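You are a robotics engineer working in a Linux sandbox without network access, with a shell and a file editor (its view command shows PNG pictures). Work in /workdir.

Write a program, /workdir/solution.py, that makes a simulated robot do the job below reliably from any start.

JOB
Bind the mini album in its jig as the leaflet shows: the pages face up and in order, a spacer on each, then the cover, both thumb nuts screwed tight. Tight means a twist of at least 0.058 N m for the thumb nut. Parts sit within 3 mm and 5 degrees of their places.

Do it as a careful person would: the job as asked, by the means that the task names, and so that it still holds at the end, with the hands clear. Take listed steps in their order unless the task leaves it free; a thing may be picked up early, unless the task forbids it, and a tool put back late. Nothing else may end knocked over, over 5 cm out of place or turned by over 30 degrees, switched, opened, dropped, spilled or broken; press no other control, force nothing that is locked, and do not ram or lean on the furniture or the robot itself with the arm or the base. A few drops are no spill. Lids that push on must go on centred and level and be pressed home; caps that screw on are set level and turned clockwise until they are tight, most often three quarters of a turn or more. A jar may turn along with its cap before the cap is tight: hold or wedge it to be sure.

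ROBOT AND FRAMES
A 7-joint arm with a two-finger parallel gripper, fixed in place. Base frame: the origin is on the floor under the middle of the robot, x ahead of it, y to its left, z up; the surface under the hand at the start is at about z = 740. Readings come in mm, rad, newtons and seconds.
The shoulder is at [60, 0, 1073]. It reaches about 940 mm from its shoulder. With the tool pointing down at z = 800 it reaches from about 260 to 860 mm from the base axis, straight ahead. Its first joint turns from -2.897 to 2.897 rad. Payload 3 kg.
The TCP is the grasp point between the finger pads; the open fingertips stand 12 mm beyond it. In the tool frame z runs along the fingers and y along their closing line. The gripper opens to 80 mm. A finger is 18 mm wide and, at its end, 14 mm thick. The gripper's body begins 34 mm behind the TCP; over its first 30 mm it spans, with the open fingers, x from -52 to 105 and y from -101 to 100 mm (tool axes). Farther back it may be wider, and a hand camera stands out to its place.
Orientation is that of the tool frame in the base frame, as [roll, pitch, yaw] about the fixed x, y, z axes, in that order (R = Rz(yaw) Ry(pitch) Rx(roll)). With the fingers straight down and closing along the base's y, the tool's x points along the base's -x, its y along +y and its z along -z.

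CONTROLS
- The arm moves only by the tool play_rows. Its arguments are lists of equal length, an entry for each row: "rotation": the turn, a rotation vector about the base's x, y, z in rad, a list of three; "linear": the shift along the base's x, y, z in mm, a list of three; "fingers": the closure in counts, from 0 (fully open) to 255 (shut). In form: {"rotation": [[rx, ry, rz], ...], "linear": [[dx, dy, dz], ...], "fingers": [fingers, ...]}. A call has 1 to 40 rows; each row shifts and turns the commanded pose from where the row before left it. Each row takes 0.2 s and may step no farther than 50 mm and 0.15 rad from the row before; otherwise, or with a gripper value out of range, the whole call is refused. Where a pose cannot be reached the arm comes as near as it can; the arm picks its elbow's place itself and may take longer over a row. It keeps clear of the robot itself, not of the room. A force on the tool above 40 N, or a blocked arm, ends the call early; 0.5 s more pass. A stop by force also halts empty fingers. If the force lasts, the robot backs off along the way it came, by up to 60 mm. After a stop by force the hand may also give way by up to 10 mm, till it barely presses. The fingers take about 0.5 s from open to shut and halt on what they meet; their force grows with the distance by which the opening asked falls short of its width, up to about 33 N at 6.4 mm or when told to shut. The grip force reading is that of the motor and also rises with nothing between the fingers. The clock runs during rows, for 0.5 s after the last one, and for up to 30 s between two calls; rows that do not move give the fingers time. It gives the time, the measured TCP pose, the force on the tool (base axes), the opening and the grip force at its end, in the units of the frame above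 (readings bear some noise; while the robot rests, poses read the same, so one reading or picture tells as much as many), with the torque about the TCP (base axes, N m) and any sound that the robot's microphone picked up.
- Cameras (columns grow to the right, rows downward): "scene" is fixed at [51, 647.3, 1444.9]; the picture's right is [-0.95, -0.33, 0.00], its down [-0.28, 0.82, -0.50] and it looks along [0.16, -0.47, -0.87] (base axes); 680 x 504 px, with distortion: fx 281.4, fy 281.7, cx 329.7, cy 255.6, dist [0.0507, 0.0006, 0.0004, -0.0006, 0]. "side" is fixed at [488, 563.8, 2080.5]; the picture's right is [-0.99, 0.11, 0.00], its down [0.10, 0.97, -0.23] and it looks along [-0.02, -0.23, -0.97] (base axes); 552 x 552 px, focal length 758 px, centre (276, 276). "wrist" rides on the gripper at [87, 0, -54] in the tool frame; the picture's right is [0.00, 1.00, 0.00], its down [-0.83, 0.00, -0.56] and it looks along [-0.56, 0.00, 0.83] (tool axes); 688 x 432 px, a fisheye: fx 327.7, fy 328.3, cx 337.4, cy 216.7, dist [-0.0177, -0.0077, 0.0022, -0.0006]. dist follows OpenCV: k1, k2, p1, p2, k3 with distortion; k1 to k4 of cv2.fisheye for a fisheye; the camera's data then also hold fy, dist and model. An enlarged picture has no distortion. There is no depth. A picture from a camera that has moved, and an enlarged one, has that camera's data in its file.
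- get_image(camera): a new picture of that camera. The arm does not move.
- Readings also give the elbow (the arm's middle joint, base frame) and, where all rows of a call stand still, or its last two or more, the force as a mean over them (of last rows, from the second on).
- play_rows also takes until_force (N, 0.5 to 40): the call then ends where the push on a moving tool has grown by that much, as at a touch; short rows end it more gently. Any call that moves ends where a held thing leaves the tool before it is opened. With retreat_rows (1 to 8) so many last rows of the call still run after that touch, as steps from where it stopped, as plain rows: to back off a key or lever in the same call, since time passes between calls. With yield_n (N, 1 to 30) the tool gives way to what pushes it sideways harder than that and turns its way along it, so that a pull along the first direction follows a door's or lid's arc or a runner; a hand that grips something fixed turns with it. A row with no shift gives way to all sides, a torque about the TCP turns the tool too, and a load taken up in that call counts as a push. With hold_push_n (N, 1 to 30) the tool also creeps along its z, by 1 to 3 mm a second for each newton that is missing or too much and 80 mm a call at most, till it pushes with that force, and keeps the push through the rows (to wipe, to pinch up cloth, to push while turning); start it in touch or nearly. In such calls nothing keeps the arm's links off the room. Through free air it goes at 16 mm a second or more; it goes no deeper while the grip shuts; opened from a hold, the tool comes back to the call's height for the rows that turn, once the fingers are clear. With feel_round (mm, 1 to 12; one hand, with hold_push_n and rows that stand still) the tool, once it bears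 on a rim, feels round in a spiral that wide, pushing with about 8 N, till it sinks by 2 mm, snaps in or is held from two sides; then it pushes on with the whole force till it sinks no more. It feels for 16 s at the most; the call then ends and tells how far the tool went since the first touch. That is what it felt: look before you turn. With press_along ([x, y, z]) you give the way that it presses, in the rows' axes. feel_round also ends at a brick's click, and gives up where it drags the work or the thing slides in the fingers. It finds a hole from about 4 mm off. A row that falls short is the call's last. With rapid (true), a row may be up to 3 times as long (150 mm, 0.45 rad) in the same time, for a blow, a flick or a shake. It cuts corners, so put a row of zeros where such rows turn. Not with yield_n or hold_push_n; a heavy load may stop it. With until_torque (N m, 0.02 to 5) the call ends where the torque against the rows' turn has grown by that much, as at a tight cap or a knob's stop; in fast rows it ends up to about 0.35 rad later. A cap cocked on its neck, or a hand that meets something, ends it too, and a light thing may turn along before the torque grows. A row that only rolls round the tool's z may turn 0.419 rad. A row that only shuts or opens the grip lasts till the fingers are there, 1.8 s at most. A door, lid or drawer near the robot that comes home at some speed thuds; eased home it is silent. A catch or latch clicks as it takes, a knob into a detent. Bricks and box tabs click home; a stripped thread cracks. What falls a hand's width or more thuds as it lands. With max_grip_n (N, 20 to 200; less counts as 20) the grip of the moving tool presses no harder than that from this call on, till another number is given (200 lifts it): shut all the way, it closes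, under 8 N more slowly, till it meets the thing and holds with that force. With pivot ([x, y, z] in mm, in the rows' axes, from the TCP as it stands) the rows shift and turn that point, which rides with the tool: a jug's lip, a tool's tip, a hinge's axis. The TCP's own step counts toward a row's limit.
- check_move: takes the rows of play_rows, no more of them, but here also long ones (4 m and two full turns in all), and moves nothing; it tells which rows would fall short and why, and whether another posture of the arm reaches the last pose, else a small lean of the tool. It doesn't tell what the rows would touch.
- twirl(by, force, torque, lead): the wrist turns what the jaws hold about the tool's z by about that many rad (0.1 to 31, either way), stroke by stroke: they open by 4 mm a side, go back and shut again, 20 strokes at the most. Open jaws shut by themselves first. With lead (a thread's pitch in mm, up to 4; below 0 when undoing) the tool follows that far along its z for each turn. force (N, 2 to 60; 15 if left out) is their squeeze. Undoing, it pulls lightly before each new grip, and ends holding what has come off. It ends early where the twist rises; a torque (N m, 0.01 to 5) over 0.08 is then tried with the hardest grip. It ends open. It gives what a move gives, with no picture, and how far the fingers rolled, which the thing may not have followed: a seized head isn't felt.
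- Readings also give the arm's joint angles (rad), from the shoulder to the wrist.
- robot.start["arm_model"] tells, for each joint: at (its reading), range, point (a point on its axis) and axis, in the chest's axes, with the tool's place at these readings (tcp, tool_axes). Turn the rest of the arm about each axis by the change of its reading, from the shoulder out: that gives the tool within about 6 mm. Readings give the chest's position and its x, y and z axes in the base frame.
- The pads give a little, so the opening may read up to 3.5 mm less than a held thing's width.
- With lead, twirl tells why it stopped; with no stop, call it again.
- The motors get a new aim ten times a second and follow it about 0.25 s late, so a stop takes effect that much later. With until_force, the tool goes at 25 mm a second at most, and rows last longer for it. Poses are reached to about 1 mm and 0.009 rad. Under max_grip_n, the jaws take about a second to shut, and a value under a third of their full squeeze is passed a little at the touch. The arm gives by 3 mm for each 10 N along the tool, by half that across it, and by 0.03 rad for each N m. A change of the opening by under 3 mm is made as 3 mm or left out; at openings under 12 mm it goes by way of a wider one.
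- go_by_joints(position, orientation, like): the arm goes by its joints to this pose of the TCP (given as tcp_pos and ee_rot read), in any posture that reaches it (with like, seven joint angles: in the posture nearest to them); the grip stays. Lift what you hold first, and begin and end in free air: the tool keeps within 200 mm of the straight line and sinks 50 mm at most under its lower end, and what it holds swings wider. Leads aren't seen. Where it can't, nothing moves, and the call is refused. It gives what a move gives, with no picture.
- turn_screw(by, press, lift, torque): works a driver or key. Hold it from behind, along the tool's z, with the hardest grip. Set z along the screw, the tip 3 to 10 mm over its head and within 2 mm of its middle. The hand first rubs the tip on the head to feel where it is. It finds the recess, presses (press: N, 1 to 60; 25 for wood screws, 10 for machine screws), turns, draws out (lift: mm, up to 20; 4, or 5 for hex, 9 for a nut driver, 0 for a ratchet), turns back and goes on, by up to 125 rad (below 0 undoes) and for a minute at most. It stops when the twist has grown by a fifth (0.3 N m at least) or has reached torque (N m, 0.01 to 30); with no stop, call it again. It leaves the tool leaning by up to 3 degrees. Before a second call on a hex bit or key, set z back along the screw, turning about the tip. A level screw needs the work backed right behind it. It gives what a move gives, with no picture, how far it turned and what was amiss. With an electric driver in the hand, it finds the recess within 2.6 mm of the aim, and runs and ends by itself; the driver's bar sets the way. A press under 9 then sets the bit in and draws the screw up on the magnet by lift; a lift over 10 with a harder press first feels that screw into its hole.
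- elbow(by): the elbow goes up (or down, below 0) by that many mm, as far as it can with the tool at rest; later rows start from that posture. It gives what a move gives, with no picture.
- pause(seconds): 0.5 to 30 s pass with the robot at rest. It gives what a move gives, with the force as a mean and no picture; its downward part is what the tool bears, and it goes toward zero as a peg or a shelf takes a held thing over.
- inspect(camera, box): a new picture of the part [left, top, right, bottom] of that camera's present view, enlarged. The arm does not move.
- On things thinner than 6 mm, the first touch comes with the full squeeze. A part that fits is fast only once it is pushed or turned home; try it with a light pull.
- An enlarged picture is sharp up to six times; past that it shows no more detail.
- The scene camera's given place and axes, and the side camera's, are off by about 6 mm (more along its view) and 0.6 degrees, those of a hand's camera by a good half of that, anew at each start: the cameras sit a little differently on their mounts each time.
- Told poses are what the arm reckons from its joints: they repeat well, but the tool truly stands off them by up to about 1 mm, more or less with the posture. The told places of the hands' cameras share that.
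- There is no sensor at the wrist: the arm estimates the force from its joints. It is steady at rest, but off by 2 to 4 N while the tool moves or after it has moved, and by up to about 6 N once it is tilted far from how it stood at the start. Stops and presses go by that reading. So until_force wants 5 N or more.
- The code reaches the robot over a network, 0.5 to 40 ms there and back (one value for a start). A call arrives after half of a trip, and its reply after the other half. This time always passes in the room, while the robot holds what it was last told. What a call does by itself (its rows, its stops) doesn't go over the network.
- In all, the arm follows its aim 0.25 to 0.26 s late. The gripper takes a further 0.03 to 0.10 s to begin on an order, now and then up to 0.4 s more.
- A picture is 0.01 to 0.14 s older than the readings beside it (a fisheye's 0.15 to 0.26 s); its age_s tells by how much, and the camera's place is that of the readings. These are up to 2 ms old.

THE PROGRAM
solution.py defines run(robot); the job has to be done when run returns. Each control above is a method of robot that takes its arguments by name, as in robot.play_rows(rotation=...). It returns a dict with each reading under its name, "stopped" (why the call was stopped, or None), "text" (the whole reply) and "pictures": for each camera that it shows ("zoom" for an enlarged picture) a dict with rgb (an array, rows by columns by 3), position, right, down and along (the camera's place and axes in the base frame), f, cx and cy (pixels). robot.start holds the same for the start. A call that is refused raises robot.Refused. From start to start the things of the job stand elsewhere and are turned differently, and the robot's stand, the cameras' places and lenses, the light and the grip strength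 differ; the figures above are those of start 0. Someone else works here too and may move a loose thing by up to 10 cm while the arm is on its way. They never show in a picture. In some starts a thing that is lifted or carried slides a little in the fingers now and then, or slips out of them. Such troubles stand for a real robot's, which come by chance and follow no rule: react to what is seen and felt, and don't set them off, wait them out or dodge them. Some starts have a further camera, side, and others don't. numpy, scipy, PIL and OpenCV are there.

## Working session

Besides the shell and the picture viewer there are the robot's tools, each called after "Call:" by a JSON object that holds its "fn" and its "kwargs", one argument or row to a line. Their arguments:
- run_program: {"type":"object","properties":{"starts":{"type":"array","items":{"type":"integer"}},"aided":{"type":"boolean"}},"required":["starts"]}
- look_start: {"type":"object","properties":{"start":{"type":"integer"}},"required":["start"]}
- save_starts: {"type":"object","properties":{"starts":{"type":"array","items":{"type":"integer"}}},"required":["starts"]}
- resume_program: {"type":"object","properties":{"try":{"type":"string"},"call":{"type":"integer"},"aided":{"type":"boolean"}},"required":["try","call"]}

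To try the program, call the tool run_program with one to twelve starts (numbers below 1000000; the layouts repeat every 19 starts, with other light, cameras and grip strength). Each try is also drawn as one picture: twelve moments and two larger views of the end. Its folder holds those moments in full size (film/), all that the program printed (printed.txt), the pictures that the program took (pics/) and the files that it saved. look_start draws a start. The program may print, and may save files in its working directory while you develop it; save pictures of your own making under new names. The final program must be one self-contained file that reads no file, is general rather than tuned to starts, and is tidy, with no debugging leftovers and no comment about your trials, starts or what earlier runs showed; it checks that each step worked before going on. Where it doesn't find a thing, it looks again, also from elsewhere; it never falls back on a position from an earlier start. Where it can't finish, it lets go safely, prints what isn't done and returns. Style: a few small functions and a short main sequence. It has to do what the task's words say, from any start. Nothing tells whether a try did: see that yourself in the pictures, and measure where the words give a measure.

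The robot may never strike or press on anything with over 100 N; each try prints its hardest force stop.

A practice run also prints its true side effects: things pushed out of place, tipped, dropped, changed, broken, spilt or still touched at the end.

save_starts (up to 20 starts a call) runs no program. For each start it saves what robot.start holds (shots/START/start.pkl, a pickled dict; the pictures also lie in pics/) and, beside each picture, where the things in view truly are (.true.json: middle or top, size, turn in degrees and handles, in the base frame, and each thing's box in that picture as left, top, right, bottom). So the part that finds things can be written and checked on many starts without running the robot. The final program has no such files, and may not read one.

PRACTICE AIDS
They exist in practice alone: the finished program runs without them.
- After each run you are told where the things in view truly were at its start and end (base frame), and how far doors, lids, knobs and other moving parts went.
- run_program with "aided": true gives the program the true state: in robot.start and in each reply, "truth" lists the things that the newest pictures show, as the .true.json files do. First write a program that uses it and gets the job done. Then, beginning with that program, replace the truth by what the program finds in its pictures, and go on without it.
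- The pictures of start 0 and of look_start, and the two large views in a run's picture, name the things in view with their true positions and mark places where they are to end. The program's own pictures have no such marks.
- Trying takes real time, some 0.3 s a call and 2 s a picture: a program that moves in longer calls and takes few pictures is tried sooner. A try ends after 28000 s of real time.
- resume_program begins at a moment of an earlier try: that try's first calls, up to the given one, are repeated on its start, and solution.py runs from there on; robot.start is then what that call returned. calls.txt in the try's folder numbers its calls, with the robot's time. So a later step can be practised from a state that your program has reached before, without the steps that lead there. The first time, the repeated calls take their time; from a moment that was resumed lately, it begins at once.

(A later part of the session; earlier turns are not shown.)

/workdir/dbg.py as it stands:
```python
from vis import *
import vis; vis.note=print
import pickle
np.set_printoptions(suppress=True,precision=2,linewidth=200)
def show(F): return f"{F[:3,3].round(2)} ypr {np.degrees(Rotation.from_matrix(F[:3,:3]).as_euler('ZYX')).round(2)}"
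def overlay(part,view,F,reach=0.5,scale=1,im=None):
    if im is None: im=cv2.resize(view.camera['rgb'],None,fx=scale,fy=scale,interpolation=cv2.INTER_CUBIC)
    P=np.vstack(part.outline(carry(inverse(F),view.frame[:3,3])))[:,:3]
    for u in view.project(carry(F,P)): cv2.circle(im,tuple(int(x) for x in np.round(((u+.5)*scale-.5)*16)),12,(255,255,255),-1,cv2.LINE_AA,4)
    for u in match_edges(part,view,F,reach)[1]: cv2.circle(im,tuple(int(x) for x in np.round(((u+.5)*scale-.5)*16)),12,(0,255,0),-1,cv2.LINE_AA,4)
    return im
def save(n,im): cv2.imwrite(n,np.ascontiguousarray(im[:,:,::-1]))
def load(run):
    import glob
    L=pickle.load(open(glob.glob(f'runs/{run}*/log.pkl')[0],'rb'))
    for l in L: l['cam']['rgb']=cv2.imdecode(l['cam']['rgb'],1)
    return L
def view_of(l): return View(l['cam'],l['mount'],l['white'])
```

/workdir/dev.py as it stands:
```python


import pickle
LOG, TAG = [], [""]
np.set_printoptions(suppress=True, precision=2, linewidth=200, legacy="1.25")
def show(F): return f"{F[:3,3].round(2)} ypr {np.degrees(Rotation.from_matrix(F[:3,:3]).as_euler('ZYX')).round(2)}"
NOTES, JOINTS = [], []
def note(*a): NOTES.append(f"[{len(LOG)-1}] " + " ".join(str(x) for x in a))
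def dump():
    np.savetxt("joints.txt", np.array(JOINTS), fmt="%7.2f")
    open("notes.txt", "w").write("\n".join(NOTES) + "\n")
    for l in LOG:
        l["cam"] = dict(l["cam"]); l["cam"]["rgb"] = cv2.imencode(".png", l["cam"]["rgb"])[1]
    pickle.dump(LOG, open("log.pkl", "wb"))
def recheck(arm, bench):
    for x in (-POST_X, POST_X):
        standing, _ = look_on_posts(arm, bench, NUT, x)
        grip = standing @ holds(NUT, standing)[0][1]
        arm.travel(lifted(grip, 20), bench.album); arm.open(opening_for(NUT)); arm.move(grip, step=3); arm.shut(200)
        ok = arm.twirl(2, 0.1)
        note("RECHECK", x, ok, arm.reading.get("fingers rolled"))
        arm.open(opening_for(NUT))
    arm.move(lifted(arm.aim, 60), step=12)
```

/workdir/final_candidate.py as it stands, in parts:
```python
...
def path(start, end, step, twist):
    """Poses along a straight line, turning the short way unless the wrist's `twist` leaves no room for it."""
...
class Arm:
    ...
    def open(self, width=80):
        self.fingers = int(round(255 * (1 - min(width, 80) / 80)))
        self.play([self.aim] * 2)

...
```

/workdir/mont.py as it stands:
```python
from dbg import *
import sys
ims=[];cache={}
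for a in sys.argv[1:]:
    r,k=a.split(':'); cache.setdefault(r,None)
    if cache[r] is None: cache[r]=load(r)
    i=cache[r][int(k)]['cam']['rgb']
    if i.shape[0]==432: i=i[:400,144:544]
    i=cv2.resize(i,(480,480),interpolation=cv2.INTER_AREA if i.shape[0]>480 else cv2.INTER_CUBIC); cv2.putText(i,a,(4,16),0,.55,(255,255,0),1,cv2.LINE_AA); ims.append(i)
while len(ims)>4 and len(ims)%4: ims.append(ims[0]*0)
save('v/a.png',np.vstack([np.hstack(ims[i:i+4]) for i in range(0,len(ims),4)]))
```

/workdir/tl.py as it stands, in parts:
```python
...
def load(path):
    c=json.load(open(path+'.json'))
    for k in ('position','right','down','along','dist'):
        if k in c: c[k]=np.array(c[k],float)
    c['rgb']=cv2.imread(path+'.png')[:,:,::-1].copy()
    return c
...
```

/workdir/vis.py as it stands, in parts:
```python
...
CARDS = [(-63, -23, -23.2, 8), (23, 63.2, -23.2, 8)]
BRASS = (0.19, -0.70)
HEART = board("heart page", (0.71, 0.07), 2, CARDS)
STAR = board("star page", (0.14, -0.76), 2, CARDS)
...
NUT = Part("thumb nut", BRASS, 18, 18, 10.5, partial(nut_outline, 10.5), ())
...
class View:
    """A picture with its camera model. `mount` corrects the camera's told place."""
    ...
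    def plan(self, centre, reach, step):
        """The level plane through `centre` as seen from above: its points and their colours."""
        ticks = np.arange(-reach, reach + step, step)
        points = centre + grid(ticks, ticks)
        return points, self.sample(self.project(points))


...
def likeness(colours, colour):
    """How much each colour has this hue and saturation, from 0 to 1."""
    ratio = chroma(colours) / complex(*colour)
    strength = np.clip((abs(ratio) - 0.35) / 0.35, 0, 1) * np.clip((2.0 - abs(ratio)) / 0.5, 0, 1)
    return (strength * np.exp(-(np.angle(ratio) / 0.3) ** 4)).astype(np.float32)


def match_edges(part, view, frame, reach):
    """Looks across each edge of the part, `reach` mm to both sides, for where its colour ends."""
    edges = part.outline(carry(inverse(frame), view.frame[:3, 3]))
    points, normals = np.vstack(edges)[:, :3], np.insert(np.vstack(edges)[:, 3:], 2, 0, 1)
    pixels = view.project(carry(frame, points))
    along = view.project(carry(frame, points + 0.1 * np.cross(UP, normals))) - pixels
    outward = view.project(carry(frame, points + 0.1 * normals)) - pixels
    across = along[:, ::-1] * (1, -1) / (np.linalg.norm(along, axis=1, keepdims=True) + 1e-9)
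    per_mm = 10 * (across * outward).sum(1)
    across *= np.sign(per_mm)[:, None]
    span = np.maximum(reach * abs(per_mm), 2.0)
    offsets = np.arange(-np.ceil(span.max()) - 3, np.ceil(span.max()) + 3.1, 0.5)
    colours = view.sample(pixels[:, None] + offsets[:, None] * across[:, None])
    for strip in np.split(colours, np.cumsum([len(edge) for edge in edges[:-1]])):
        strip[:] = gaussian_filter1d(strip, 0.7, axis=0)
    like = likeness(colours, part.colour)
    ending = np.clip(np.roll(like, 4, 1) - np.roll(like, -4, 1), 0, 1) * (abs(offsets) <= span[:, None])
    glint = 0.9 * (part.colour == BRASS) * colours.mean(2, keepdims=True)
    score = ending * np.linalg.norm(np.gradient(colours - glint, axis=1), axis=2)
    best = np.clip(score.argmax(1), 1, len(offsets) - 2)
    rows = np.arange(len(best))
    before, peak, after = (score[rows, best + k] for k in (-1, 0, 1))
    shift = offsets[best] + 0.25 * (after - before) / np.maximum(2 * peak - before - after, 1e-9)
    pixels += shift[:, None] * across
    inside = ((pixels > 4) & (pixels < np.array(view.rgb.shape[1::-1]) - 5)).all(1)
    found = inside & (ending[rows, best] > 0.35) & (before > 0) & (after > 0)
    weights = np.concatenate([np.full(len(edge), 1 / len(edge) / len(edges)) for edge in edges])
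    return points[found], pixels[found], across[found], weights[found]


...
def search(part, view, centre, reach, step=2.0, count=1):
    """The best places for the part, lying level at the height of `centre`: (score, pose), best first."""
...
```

```bash
cd /workdir && for s in 211 219; do echo == $s; awk '/STAGED/{f=1} f' runs/052_start$s/notes.txt | grep -v '   lie' | cut -c1-170 | tail -64; done
```

```text
== 211
[88] STAGED 1 drop
[89] PLACED thumb nut [ 0.08 -0.   -2.4 ] ypr [0. 0. 0.] [0.08, 0.0] 600.4
[90]   seen 0.79 0.85 True [  74.39 -113.06   -8.42] ypr [44.96  0.   -0.01]
[90] hold -2.96 [  74.39 -113.06   -8.42] ypr [89.96  0.01 -0.  ] lean 0.0 0.0 1.0 [58.  46.  32.  67.  81.1]
[91] close thumb nut 0.96 [497.34 160.21 750.29] ypr [45.  0. -0.]
[91] at grip [ 0.5  0.1 -0.1] [0.0, 0.7, -0.3]
[93] LIE 0 [ 0.19 -0.19 -0.89] ypr [-0.  0.  0.]
[94] close thumb nut 0.85 [518.5  286.07 801.31] ypr [-44.96   0.     0.01]
[94] at grip [0.1 0.3 0.5] [1.2, -0.9, 0.4]
[95] nut in hand [ 0.26  0.32 -0.15] 0.58
[95] on tip [ 0.  -0.1 -0. ] [-1.4, 0.2, 1.4] [0. 0.]
[95] twirl 0.11 None 19.722 [507.3, 339.6, 812.7] [0.3, -0.7, -0.8] 27.8 2.077 
[95] twirl 0.11 the twist at the wrist rose to the torque asked for 17.994 [507.4, 339.7, 811.2] [-0.4, -0.6, 0.0] 27.8 0.721 
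[95] twirl 0.11 the twist at the wrist rose to the torque asked for 0.035 [507.6, 339.9, 811.2] [-0.3, -0.5, 0.6] 28.1 0.864 
[96] PLACED thumb nut [-0.34  0.    0.64] ypr [-0.  0. -0.] [1.0, 1.0] 810.3
[99]   seen 0.77 0.9 True [-77.08 -76.3   -8.44] ypr [44.96  0.   -0.01]
[99] hold -0.69 [-77.08 -76.3   -8.44] ypr [44.96  0.   -0.01] lean 0.0 0.0 1.0 [ 3.3 17.4 13.1 38.4 73. ]
[100] close thumb nut 0.94 [415.39 293.23 750.53] ypr [ 0. -0. -0.]
[100] STOP stopped in row 21: the force on the tool changed by as much as was asked; the commanded po [414.9, 293.7, 764.5] [0.3, -0.6, 0.8] 28.1 826.7
[100] at grip [-0.5  0.5  7.5] [0.3, -0.6, 0.8]
[100] GRASP FAILED 28.1
[101]   seen 0.81 0.54 True [-77.09 -77.72  -8.42] ypr [44.96  0.   -0.01]
[101] hold -0.77 [-77.09 -77.72  -8.42] ypr [-150.04    0.      0.01] lean 0.0 0.0 1.0 [ 3.4  9.5 30.5 12.1 73.1]
[102] close thumb nut 0.56 [414.99 292.85 750.44] ypr [165.  -0.   0.]
[102] STOP stopped in row 21: the force on the tool changed by as much as was asked; the commanded po [415.3, 293.1, 765.1] [0.0, -0.2, 1.5] 27.8 846.0
[102] at grip [0.3 0.3 8.2] [0.0, -0.2, 1.5]
[102] GRASP FAILED 27.8
[103]   seen 0.76 0.77 True [-76.89 -76.83  -8.43] ypr [44.96  0.   -0.01]
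[103] hold -0.62 [-76.89 -76.83  -8.43] ypr [89.96  0.01 -0.  ] lean 0.0 0.0 1.0 [21.8 26.8 13.1 47.8 73.1]
[103] STOP stopped in row 35: the force on the tool changed by as much as was asked; the commanded po [419.4, 288.7, 764.5] [0.3, -1.2, 1.3] 0.0 868.3
[103] touch [ 0.4 -0.1  2. ] [0.3, -1.2, 1.3]
[103] slid -25.0 [-1.1, 1.5, 7.9]
[105]   seen 0.43 0.56 True [-62.3  -76.81  -8.41] ypr [44.96  0.   -0.01]
[105] hold 0.74 [-62.3  -76.81  -8.41] ypr [59.96  0.   -0.01] lean 0.0 0.0 1.0 [ 7.1 16.5 13.1 37.5 73.1]
[106] close thumb nut 0.96 [426.75 282.25 750.35] ypr [15. -0.  0.]
[106] STOP stopped in row 22: the force on the tool changed by as much as was asked; the commanded po [426.2, 282.4, 764.5] [-0.1, -1.2, 1.1] 27.6 890.8
[106] at grip [-0.5  0.2  7.7] [-0.1, -1.2, 1.1]
[106] GRASP FAILED 27.6
[108]   seen 0.81 0.83 True [-61.66 -76.81  -8.44] ypr [44.96  0.   -0.01]
[108] hold -0.1 [-61.66 -76.81  -8.44] ypr [89.96  0.01 -0.  ] lean 0.0 0.0 1.0 [21.8 26.8 13.1 47.8 73.1]
[109] close thumb nut 0.98 [426.74 282.46 750.34] ypr [45. -0. -0.]
[109] STOP stopped in row 22: the force on the tool changed by as much as was asked; the commanded po [427.0, 282.6, 764.4] [-0.6, -1.6, 0.9] 28.1 911.2
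[109] at grip [0.3 0.1 7.6] [-0.6, -1.6, 0.9]
[109] GRASP FAILED 28.1
[110]   seen 0.83 0.58 True [-61.76 -77.16  -8.42] ypr [44.96  0.   -0.01]
[110] hold -0.46 [-61.76 -77.16  -8.42] ypr [29.96 -0.   -0.01] lean 0.0 0.0 1.0 [ 3.1  2.1 13.1 20.8 73.1]
[110] STOP stopped in row 35: the force on the tool changed by as much as was asked; the commanded po [424.7, 276.3, 764.7] [0.7, -0.4, 1.1] 0.0 931.5
[110] touch [ 0.1 -0.3  2.2] [0.7, -0.4, 1.1]
[110] slid -25.0 [0.4, 3.0, 8.5]
[111]   seen 0.77 0.85 True [-52.12 -92.89  -8.43] ypr [44.96  0.   -0.01]
[111] hold -1.59 [-52.12 -92.89  -8.43] ypr [-0.04 -0.   -0.01] lean 0.0 0.0 1.0 [18.9  2.1 46.1 38.9 73.1]
[112] close thumb nut 0.94 [422.7  264.13 750.54] ypr [-45.  -0.   0.]
[112] STOP stopped in row 21: the force on the tool changed by as much as was asked; the commanded po [423.4, 264.2, 764.5] [-0.2, 0.0, 0.9] 27.6 954.1
[112] at grip [0.7 0.1 7.5] [-0.2, 0.0, 0.9]
[112] GRASP FAILED 27.6
== 219
[87] STAGED 2 table
[88] PLACED thumb nut [-0.14 -0.   -3.41] ypr [ 0. -0.  0.] [0.08, 0.02] 595.8
[89]   seen 0.82 1.0 True [142.84 -57.23  -8.27] ypr [90.39 -0.07 -0.08]
[89] hold -13.16 [142.84 -57.23  -8.27] ypr [-179.61    0.08   -0.07] lean 0.0 0.0 1.0 [38.4 35.2 20.6 49.2 73.2]
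[90] close thumb nut 0.44 [ 470.9  -302.25  750.47] ypr [90.  0. -0.]
[90] at grip [-0.2  0.4  0.4] [0.7, -1.0, 2.5]
[92] LIE 2 [-1.47  0.21 -0.68] ypr [-0.  0.  0.]
[94] LIE 1 [ 2.57 -0.64 -0.95] ypr [0.06 0.   0.  ]
[96] LIE 0 [ 0.65  0.21 -1.23] ypr [-0.  0.  0.]
[97] close thumb nut 0.88 [ 520.46 -163.33  800.96] ypr [-90.39   0.08  -0.07]
[97] at grip [-0.2  0.2  0.3] [0.5, -0.7, 3.8]
[98] nut in hand [-0.97  0.39 -0.17] 0.65
[98] on tip [-0.5 -0.  -0.3] [1.9, -3.2, 0.3] [0. 0.]
[98] twirl 0.11 None 19.897 [548.8, -118.2, 811.8] [2.3, -1.1, 1.9] 28.1 2.073 
[98] twirl 0.11 None 18.85 [550.2, -117.9, 810.4] [1.2, 0.4, -1.2] 28.1 2.072 
[98] twirl 0.11 the twist at the wrist rose to the torque asked for 0.297 [550.1, -118.0, 810.4] [1.0, -1.0, 0.3] 28.1 -0.384 
[98] twirl 0.11 the twist at the wrist rose to the torque asked for 0.035 [550.1, -118.0, 810.3] [1.4, -0.8, 0.0] 27.8 -0.307 
[99] PLACED thumb nut [ 0.13 -0.   -1.1 ] ypr [-0.  0.  0.] [0.96, 0.96] 898.2
[101]   seen 0.72 1.0 True [-273.71  153.45   -8.49] ypr [90.39 -0.07 -0.08]
[101] hold -3.54 [-273.71  153.45   -8.49] ypr [ 0.39 -0.08  0.07] lean 0.0 0.0 1.0 [86.8 63.5 53.9 94.9 54.6]
[102] close thumb nut 0.92 [680.49 111.27 750.31] ypr [-90.  -0.  -0.]
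[102] at grip [ 0.3 -0.1 -0.2] [0.4, -0.3, 2.4]
[102] STOP stopped in row 10: the force on the tool changed by as much as was asked; the commanded po [520.3, -162.5, 807.9] [1.1, -0.8, 1.2] 17.1 923.8
[102] STAGED 2 drop
[103] PLACED thumb nut [ 0.11 -0.   -2.84] ypr [0. 0. 0.] [0.08, 0.02] 981.8
```

```bash
cd /workdir && grep -c slid runs/052_start*/notes.txt; grep -n -e 'GRASP FAILED' -e STAGED runs/052_start{214,210,218,221,222}/notes.txt | cut -c1-120; python mont.py 052_start211:100 052_start211:102 052_start211:109 052_start211:112 052_start219:104 052_start219:105
```

```text
runs/052_start210/notes.txt:1
runs/052_start211/notes.txt:3
runs/052_start214/notes.txt:0
runs/052_start218/notes.txt:2
runs/052_start219/notes.txt:0
runs/052_start221/notes.txt:0
runs/052_start222/notes.txt:1
runs/052_start214/notes.txt:197:[92] STAGED 1 drop
runs/052_start214/notes.txt:229:[102] STAGED 1 table
runs/052_start210/notes.txt:201:[89] STAGED 1 cover
runs/052_start210/notes.txt:244:[101] STAGED 2 drop
runs/052_start218/notes.txt:221:[95] STAGED 1 table
runs/052_start218/notes.txt:265:[108] STAGED 1 drop
runs/052_start221/notes.txt:193:[93] STAGED 1 cover
runs/052_start221/notes.txt:238:[106] STAGED 2 drop
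runs/052_start222/notes.txt:206:[92] STAGED 1 table
runs/052_start222/notes.txt:248:[104] STAGED 1 table
```

View /workdir/v/a.png

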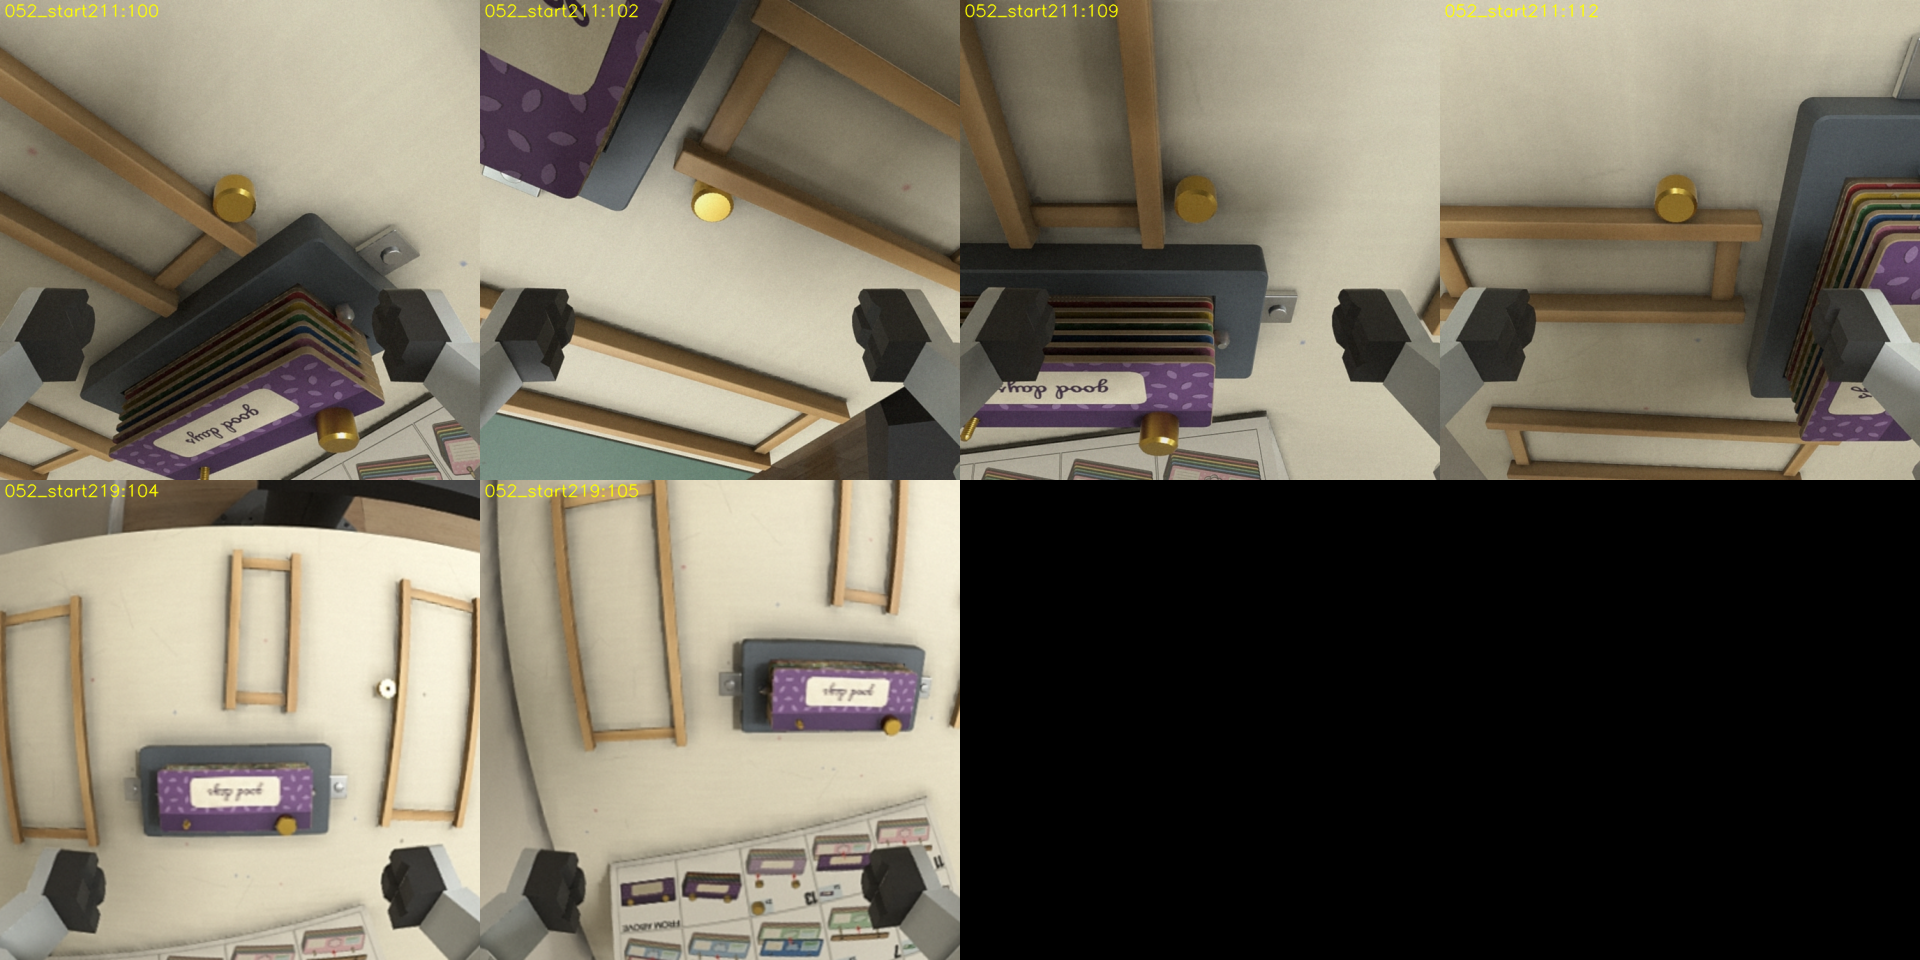

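```bash
cd /workdir && cat mont.py && cat > t52.py <<'EOF'
import pickle, sys
exec(open('vis.py').read()); exec(open('dev.py').read())
L = pickle.load(open('runs/052_start219/log.pkl','rb'))
tiles=[]
for k in range(104,110):
    l=L[k]; cam=dict(l['cam']); cam['rgb']=cv2.imdecode(cam['rgb'],1)
    v=View(cam,l['mount'],l['white'])
    c=np.array([430.,-20,750.5])
    pts,col=v.plan(c,60,0.4)
    like=likeness(col,BRASS)
    print(k,[(round(s,2),p[:3,3].round()) for s,p in search(NUT,v,c,60,2,2)])
    tiles.append(np.vstack([np.uint8(np.clip(col*190,0,255))[...,::-1], cv2.cvtColor(np.uint8(like*255),cv2.COLOR_GRAY2BGR)]))
cv2.imwrite('v/a.png',np.hstack(tiles))
EOF
python t52.py
```

```text
from dbg import *
import sys
ims=[];cache={}
for a in sys.argv[1:]:
    r,k=a.split(':'); cache.setdefault(r,None)
    if cache[r] is None: cache[r]=load(r)
    i=cache[r][int(k)]['cam']['rgb']
    if i.shape[0]==432: i=i[:400,144:544]
    i=cv2.resize(i,(480,480),interpolation=cv2.INTER_AREA if i.shape[0]>480 else cv2.INTER_CUBIC); cv2.putText(i,a,(4,16),0,.55,(255,255,0),1,cv2.LINE_AA); ims.append(i)
while len(ims)>4 and len(ims)%4: ims.append(ims[0]*0)
save('v/a.png',np.vstack([np.hstack(ims[i:i+4]) for i in range(0,len(ims),4)]))
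104 [(0.09, array([440.,   6., 750.])), (0.07, array([414.,   8., 750.]))]
105 [(0.34, array([426., -10., 750.])), (0.24, array([430.,   4., 750.]))]
106 [(0.08, array([426.,   0., 750.])), (0.04, array([428.,  14., 750.]))]
107 [(0.13, array([430.,   6., 750.])), (0.07, array([444.,   6., 750.]))]
108 [(0.04, array([428.,  -2., 750.])), (0.0, array([430.,  12., 750.]))]
109 [(0.19, array([426., -12., 750.])), (0.11, array([442.,   6., 750.]))]
```

View /workdir/v/a.png

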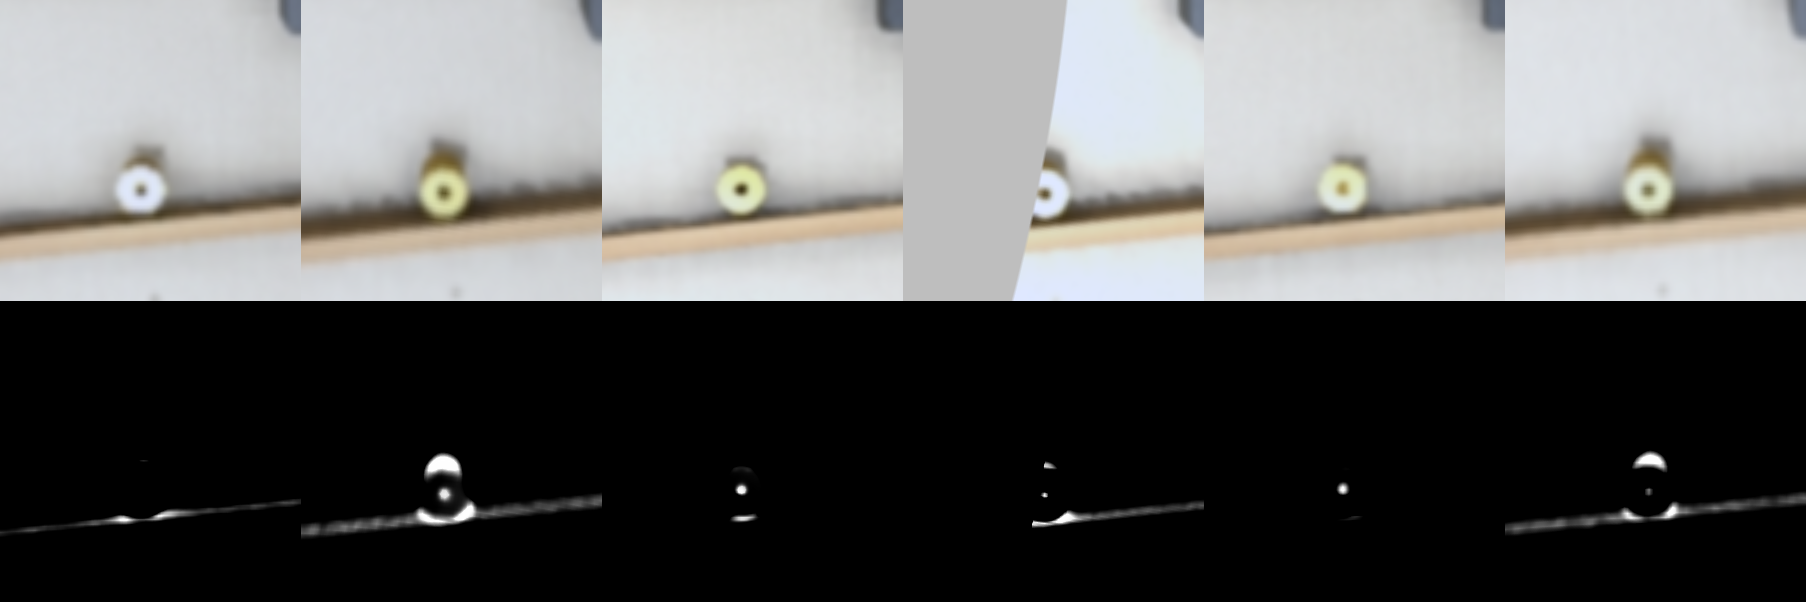

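```bash
cd /workdir && cat > t53.py <<'EOF'
import glob,re,collections
rows=[]
for f in sorted(glob.glob('runs/0[345]*/notes.txt')):
    lines=open(f).read().split('\n')
    idx=[i for i,l in enumerate(lines) if 'PLACED album cover' in l]
    if not idx: continue
    last=None; seen={}
    for l in lines[idx[-1]:]:
        m=re.match(r'\[(\d+)\] +(.*)',l)
        if not m: continue
        k,t=int(m[1]),m[2]
        if 'STAGED' in t: break
        if t.startswith('PLACED'): last=k
        if t.startswith('seen'):
            p=t.split(); seen.setdefault(k,[]).append((float(p[1]),float(p[2])))
        if t.startswith('hold ') and last is not None:
            rows.append((k-last, max(seen.get(k,[(0,0)])), f.split('/')[1],k)); last=None
        if t.startswith('close thumb'):
            rows.append((0,(float(t.split()[3]),),f.split('/')[1],k))
print(collections.Counter(r[0] for r in rows))
print([r for r in rows if r[0]>1])
print(sorted([r for r in rows if r[0]==1],key=lambda r:r[1])[:15])
print(sorted([r for r in rows if r[0]==0],key=lambda r:r[1])[:15])
EOF
python t53.py
```

```text
Counter({0: 113, 1: 73, 2: 17})
[(2, (0.71, 1.0), '035_start133', 92), (2, (0.73, 1.0), '035_start134', 103), (2, (0.41, 0.54), '035_start136', 92), (2, (0.86, 1.0), '035_start139', 107), (2, (0.82, 1.0), '035_start139', 114), (2, (0.73, 1.0), '035_start143', 93), (2, (0.83, 0.69), '036_start145', 95), (2, (0.51, 0.5), '036_start147', 95), (2, (0.52, 0.5), '036_start147', 111), (2, (0.81, 1.0), '036_start147', 120), (2, (0.58, 0.48), '036_start150', 92), (2, (0.82, 0.81), '036_start164', 97), (2, (0.5, 0.69), '039_start212', 92), (2, (0.82, 0.88), '046_start215', 87), (2, (0.71, 0.92), '046_start219', 94), (2, (0.81, 0.92), '046_start221', 94), (2, (0.82, 0.98), '051_start215', 96)]
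[(1, (0.48, 0.56), '036_start151', 90), (1, (0.61, 0.52), '046_start218', 100), (1, (0.65, 0.67), '035_start142', 90), (1, (0.74, 0.46), '046_start217', 98), (1, (0.74, 0.62), '046_start213', 91), (1, (0.74, 0.63), '039_start212', 87), (1, (0.77, 0.56), '046_start214', 92), (1, (0.77, 0.67), '050_start231', 90), (1, (0.77, 0.69), '051_start214', 87), (1, (0.78, 0.69), '035_start136', 87), (1, (0.78, 0.71), '046_start220', 90), (1, (0.78, 0.88), '035_start135', 91), (1, (0.79, 0.6), '051_start209', 91), (1, (0.79, 0.75), '036_start157', 91), (1, (0.79, 0.77), '046_start214', 88)]
[(0, (0.0,), '036_start150', 93), (0, (0.04,), '036_start147', 105), (0, (0.08,), '036_start147', 99), (0, (0.08,), '036_start147', 112), (0, (0.12,), '036_start147', 96), (0, (0.12,), '036_start147', 102), (0, (0.35,), '039_start212', 88), (0, (0.35,), '050_start231', 91), (0, (0.37,), '035_start136', 88), (0, (0.48,), '036_start138', 92), (0, (0.5,), '046_start214', 93), (0, (0.52,), '036_start157', 92), (0, (0.52,), '046_start214', 89), (0, (0.52,), '046_start218', 97), (0, (0.52,), '052_start214', 92)]
```

```bash
cd /workdir && cat > t54.py <<'EOF'
import pickle, sys, re
exec(open('vis.py').read()); exec(open('dev.py').read())
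cases=[('035_start133', 92),('035_start134', 103),('035_start139', 107),('035_start143', 93),('036_start145', 95),('036_start164', 97),('046_start215', 87),('046_start219', 94),('046_start221', 94),('051_start215', 96),('036_start151',91),('046_start218',101)]
tiles=[]
for r,k in cases:
    try: L = pickle.load(open(f'runs/{r}/log.pkl','rb'))
    except Exception as e: print(r,e); continue
    t=[l for l in open(f'runs/{r}/notes.txt') if re.match(rf'\[({k}|{k+1})\] close thumb',l)]
    if not t: print(r,'none'); continue
    c=np.array(re.findall(r'\[([^\]]*)\]',t[0])[1].split(),float)
    col3=[]
    for j in (k-1,k,k+1):
        l=L[j]; cam=dict(l['cam']); cam['rgb']=cv2.imdecode(cam['rgb'],1)
        v=View(cam,l['mount'],l['white'])
        pts,col=v.plan(c,32,0.4)
        col3.append(np.uint8(np.clip(col*v.white-8,0,255))[...,::-1])
    tiles.append(np.vstack(col3))
cv2.imwrite('v/a.png',np.hstack(tiles))
EOF
python t54.py
```

```text
035_start133 [Errno 2] No such file or directory: 'runs/035_start133/log.pkl'
035_start134 [Errno 2] No such file or directory: 'runs/035_start134/log.pkl'
035_start139 [Errno 2] No such file or directory: 'runs/035_start139/log.pkl'
035_start143 [Errno 2] No such file or directory: 'runs/035_start143/log.pkl'
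036_start145 [Errno 2] No such file or directory: 'runs/036_start145/log.pkl'
036_start164 [Errno 2] No such file or directory: 'runs/036_start164/log.pkl'
036_start151 [Errno 2] No such file or directory: 'runs/036_start151/log.pkl'
```

View /workdir/v/a.png

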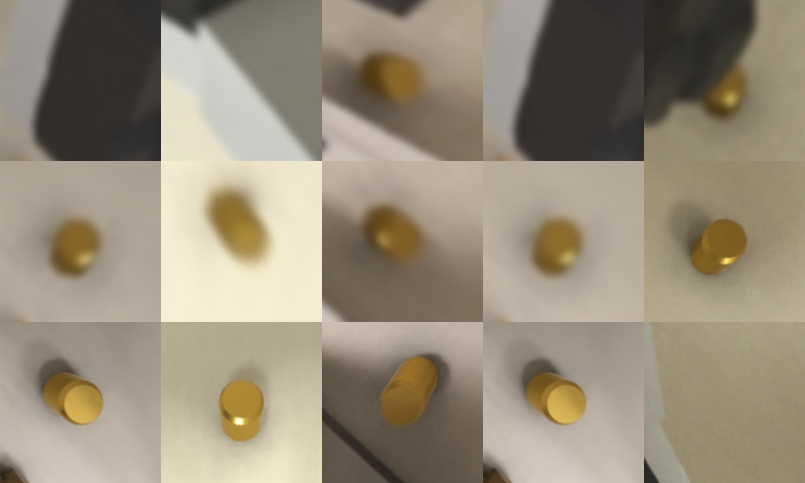

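```bash
cd /workdir && cp vis.py vis_v052.py && cp main.py main_v052.py && cp arm.py arm_v052.py && python - <<'EOF'
s=open('vis.py').read()
s=s.replace('''BRASS = (0.19, -0.70)
''','''BRASS, GLARING_BRASS = (0.19, -0.70), (-0.03, -0.3)
''')
s=s.replace('''    like = likeness(colours, part.colour)
    yaws = [0.0] if''','''    like = likeness(colours, part.colour)
    if part is NUT:
        like = np.maximum(like, likeness(colours, GLARING_BRASS) * (colours[..., 1] > 0.9))
    yaws = [0.0] if''')
open('vis.py','w').write(s)
EOF
python t52.py
cat > t55.py <<'EOF'
import pickle, sys, re, glob
exec(open('vis.py').read()); exec(open('dev.py').read())
new=search
G=dict(); exec(open('vis_v052.py').read(),G)
for f in sorted(glob.glob('runs/0[45]*/log.pkl')):
    L=pickle.load(open(f,'rb'))
    for k,l in enumerate(L):
        if not l['tag'].startswith('nut') or l['cam'].get('model')!='fisheye': continue
        cam=dict(l['cam']); cam['rgb']=cv2.imdecode(cam['rgb'],1)
        v=View(cam,l['mount'],l['white'])
        c=np.array([*l['tool'][:2,3],750.5])
        a=[(s,p[:2,3]) for s,p in search(NUT,v,c,440,2,8)]
        b=[(s,p[:2,3]) for s,p in G['search'](G['NUT'],v,c,440,2,8)]
        ch=[(round(float(s),2),p.round(), round(float(max([t for t,q in b if np.linalg.norm(p-q)<8],default=0)),2)) for s,p in a if s>0.35]
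        ch=[x for x in ch if x[0]-x[2]>0.06]
        if ch: print(f.split('/')[1],k,ch,flush=True)
EOF
python t55.py | cut -c1-250 | head -60
```

```text
104 [(0.09, array([440.,   6., 750.])), (0.07, array([414.,   8., 750.]))]
105 [(0.62, array([428.,  -8., 750.])), (0.25, array([430.,   6., 750.]))]
106 [(0.68, array([426.,  -4., 750.])), (0.0, array([480.,   8., 750.]))]
107 [(0.15, array([430.,  10., 750.])), (0.07, array([444.,   8., 750.]))]
108 [(0.46, array([426.,  -6., 750.])), (0.0, array([446.,  14., 750.]))]
109 [(0.26, array([428., -10., 750.])), (0.16, array([430.,   4., 750.]))]
050_start231 110 [(0.8, array([106., 446.]), 0.38)]
050_start231 113 [(0.8, array([107., 450.]), 0.38)]
051_start209 91 [(0.77, array([435., 553.]), 0.48)]
051_start209 94 [(0.79, array([436., 553.]), 0.48)]
051_start209 103 [(0.8, array([436., 553.]), 0.45)]
051_start209 108 [(0.74, array([546., 346.]), 0.65)]
051_start210 91 [(0.74, array([596., 298.]), 0.67)]
051_start210 93 [(0.8, array([587., 315.]), 0.73)]
051_start210 97 [(0.69, array([604., 306.]), 0.61)]
051_start210 108 [(0.77, array([586., 315.]), 0.68)]
051_start211 90 [(0.72, array([416., 311.]), 0.0)]
051_start211 97 [(0.69, array([416., 311.]), 0.0)]
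051_start211 98 [(0.74, array([417., 310.]), 0.47)]
051_start211 107 [(0.69, array([416., 311.]), 0.0)]
051_start211 108 [(0.76, array([416., 310.]), 0.45)]
051_start215 111 [(0.63, array([ 294., -244.]), 0.48)]
051_start216 114 [(0.6, array([341., 440.]), 0.51)]
052_start210 91 [(0.68, array([596., 299.]), 0.6)]
052_start211 90 [(0.56, array([416., 292.]), 0.0)]
052_start211 97 [(0.71, array([415., 292.]), 0.0)]
052_start211 98 [(0.46, array([415., 293.]), 0.0)]
052_start211 105 [(0.76, array([428., 282.]), 0.44)]
052_start219 105 [(0.6, array([426.,  -9.]), 0.34)]
052_start219 106 [(0.67, array([426.,  -4.]), 0.0)]
052_start219 108 [(0.45, array([426.,  -5.]), 0.0)]
052_start219 111 [(0.59, array([428.,  -7.]), 0.32)]
052_start219 112 [(0.72, array([426.,  -5.]), 0.11)]
052_start219 114 [(0.47, array([428., -10.]), 0.0)]
```

```bash
cd /workdir && cat > t56.py <<'EOF'
import glob,re,collections,os
P,C,H=[],[],[]
for f in sorted(glob.glob('runs/0[345]*/notes.txt')):
    r=f.split('/')[1]; has=os.path.exists(f.replace('notes.txt','log.pkl'))
    prev=''
    for l in open(f):
        m=re.match(r'\[(\d+)\] +(.*)',l)
        if not m: continue
        k,t=int(m[1]),m[2]
        if t.startswith('PLACED thumb') and prev.startswith('twirl'):
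            P.append((max(eval(re.findall(r'\[[^\]]*\]',t)[2])),r,k,has))
        if t.startswith('close thumb'): C.append((float(t.split()[3]),r,k,has))
        if t.startswith('nut in hand'): H.append((float(t.split()[-1]),r,k,has))
        prev=t
for n,X in (('placed',P),('close',C),('hand',H)):
    print(n,len(X)); print([x[:3] for x in sorted(X)[:10]]); print(' '.join(f'{x[1]}:{x[2]}' for x in [x for x in sorted(X) if x[3]][:12])); print([x[0] for x in sorted(X) if x[3]][:12])
EOF
python t56.py
```

```text
placed 220
[(0.81, '036_start168', 95), (0.81, '036_start168', 96), (0.85, '036_start168', 94), (0.92, '046_start215', 92), (0.92, '046_start215', 106), (0.92, '046_start215', 107), (0.92, '046_start215', 108), (0.92, '050_start224', 109), (0.92, '051_start215', 105), (0.92, '051_start215', 119)]
046_start215:92 046_start215:106 046_start215:107 046_start215:108 050_start224:109 051_start215:105 051_start215:119 051_start215:120 051_start215:121 050_start224:128 050_start224:129 050_start224:130
[0.92, 0.92, 0.92, 0.92, 0.92, 0.92, 0.92, 0.92, 0.92, 0.94, 0.94, 0.94]
close 233
[(0.0, '036_start150', 93), (0.0, '052_start210', 92), (0.04, '036_start147', 105), (0.08, '036_start147', 99), (0.08, '036_start147', 112), (0.12, '036_start147', 96), (0.12, '036_start147', 102), (0.12, '051_start216', 97), (0.17, '051_start210', 107), (0.17, '051_start210', 109)]
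052_start210:92 051_start216:97 051_start210:107 051_start210:109 051_start209:111 051_start210:96 051_start217:120 051_start214:93 051_start216:99 051_start216:101 051_start209:109 051_start210:94
[0.0, 0.12, 0.17, 0.17, 0.19, 0.19, 0.23, 0.25, 0.25, 0.25, 0.27, 0.27]
hand 115
[(0.33, '051_start214', 117), (0.42, '036_start150', 96), (0.44, '036_start157', 93), (0.44, '051_start210', 104), (0.44, '052_start222', 113), (0.46, '035_start133', 94), (0.46, '036_start146', 94), (0.46, '036_start150', 98), (0.48, '046_start213', 89), (0.48, '051_start209', 120)]
051_start214:117 051_start210:104 052_start222:113 046_start213:89 051_start209:120 051_start214:107 046_start216:99 051_start209:101 051_start217:111 046_start217:96 051_start214:126 046_start222:90
[0.33, 0.44, 0.44, 0.48, 0.48, 0.48, 0.5, 0.52, 0.52, 0.54, 0.54, 0.56]
```

```bash
cd /workdir && python mont.py 052_start210:92 051_start216:97 051_start210:107 051_start209:111 051_start214:93 050_start231:91 046_start214:93 051_start211:99 051_start214:117 046_start213:89 046_start216:99 051_start211:109
```

```text
(no output)
```

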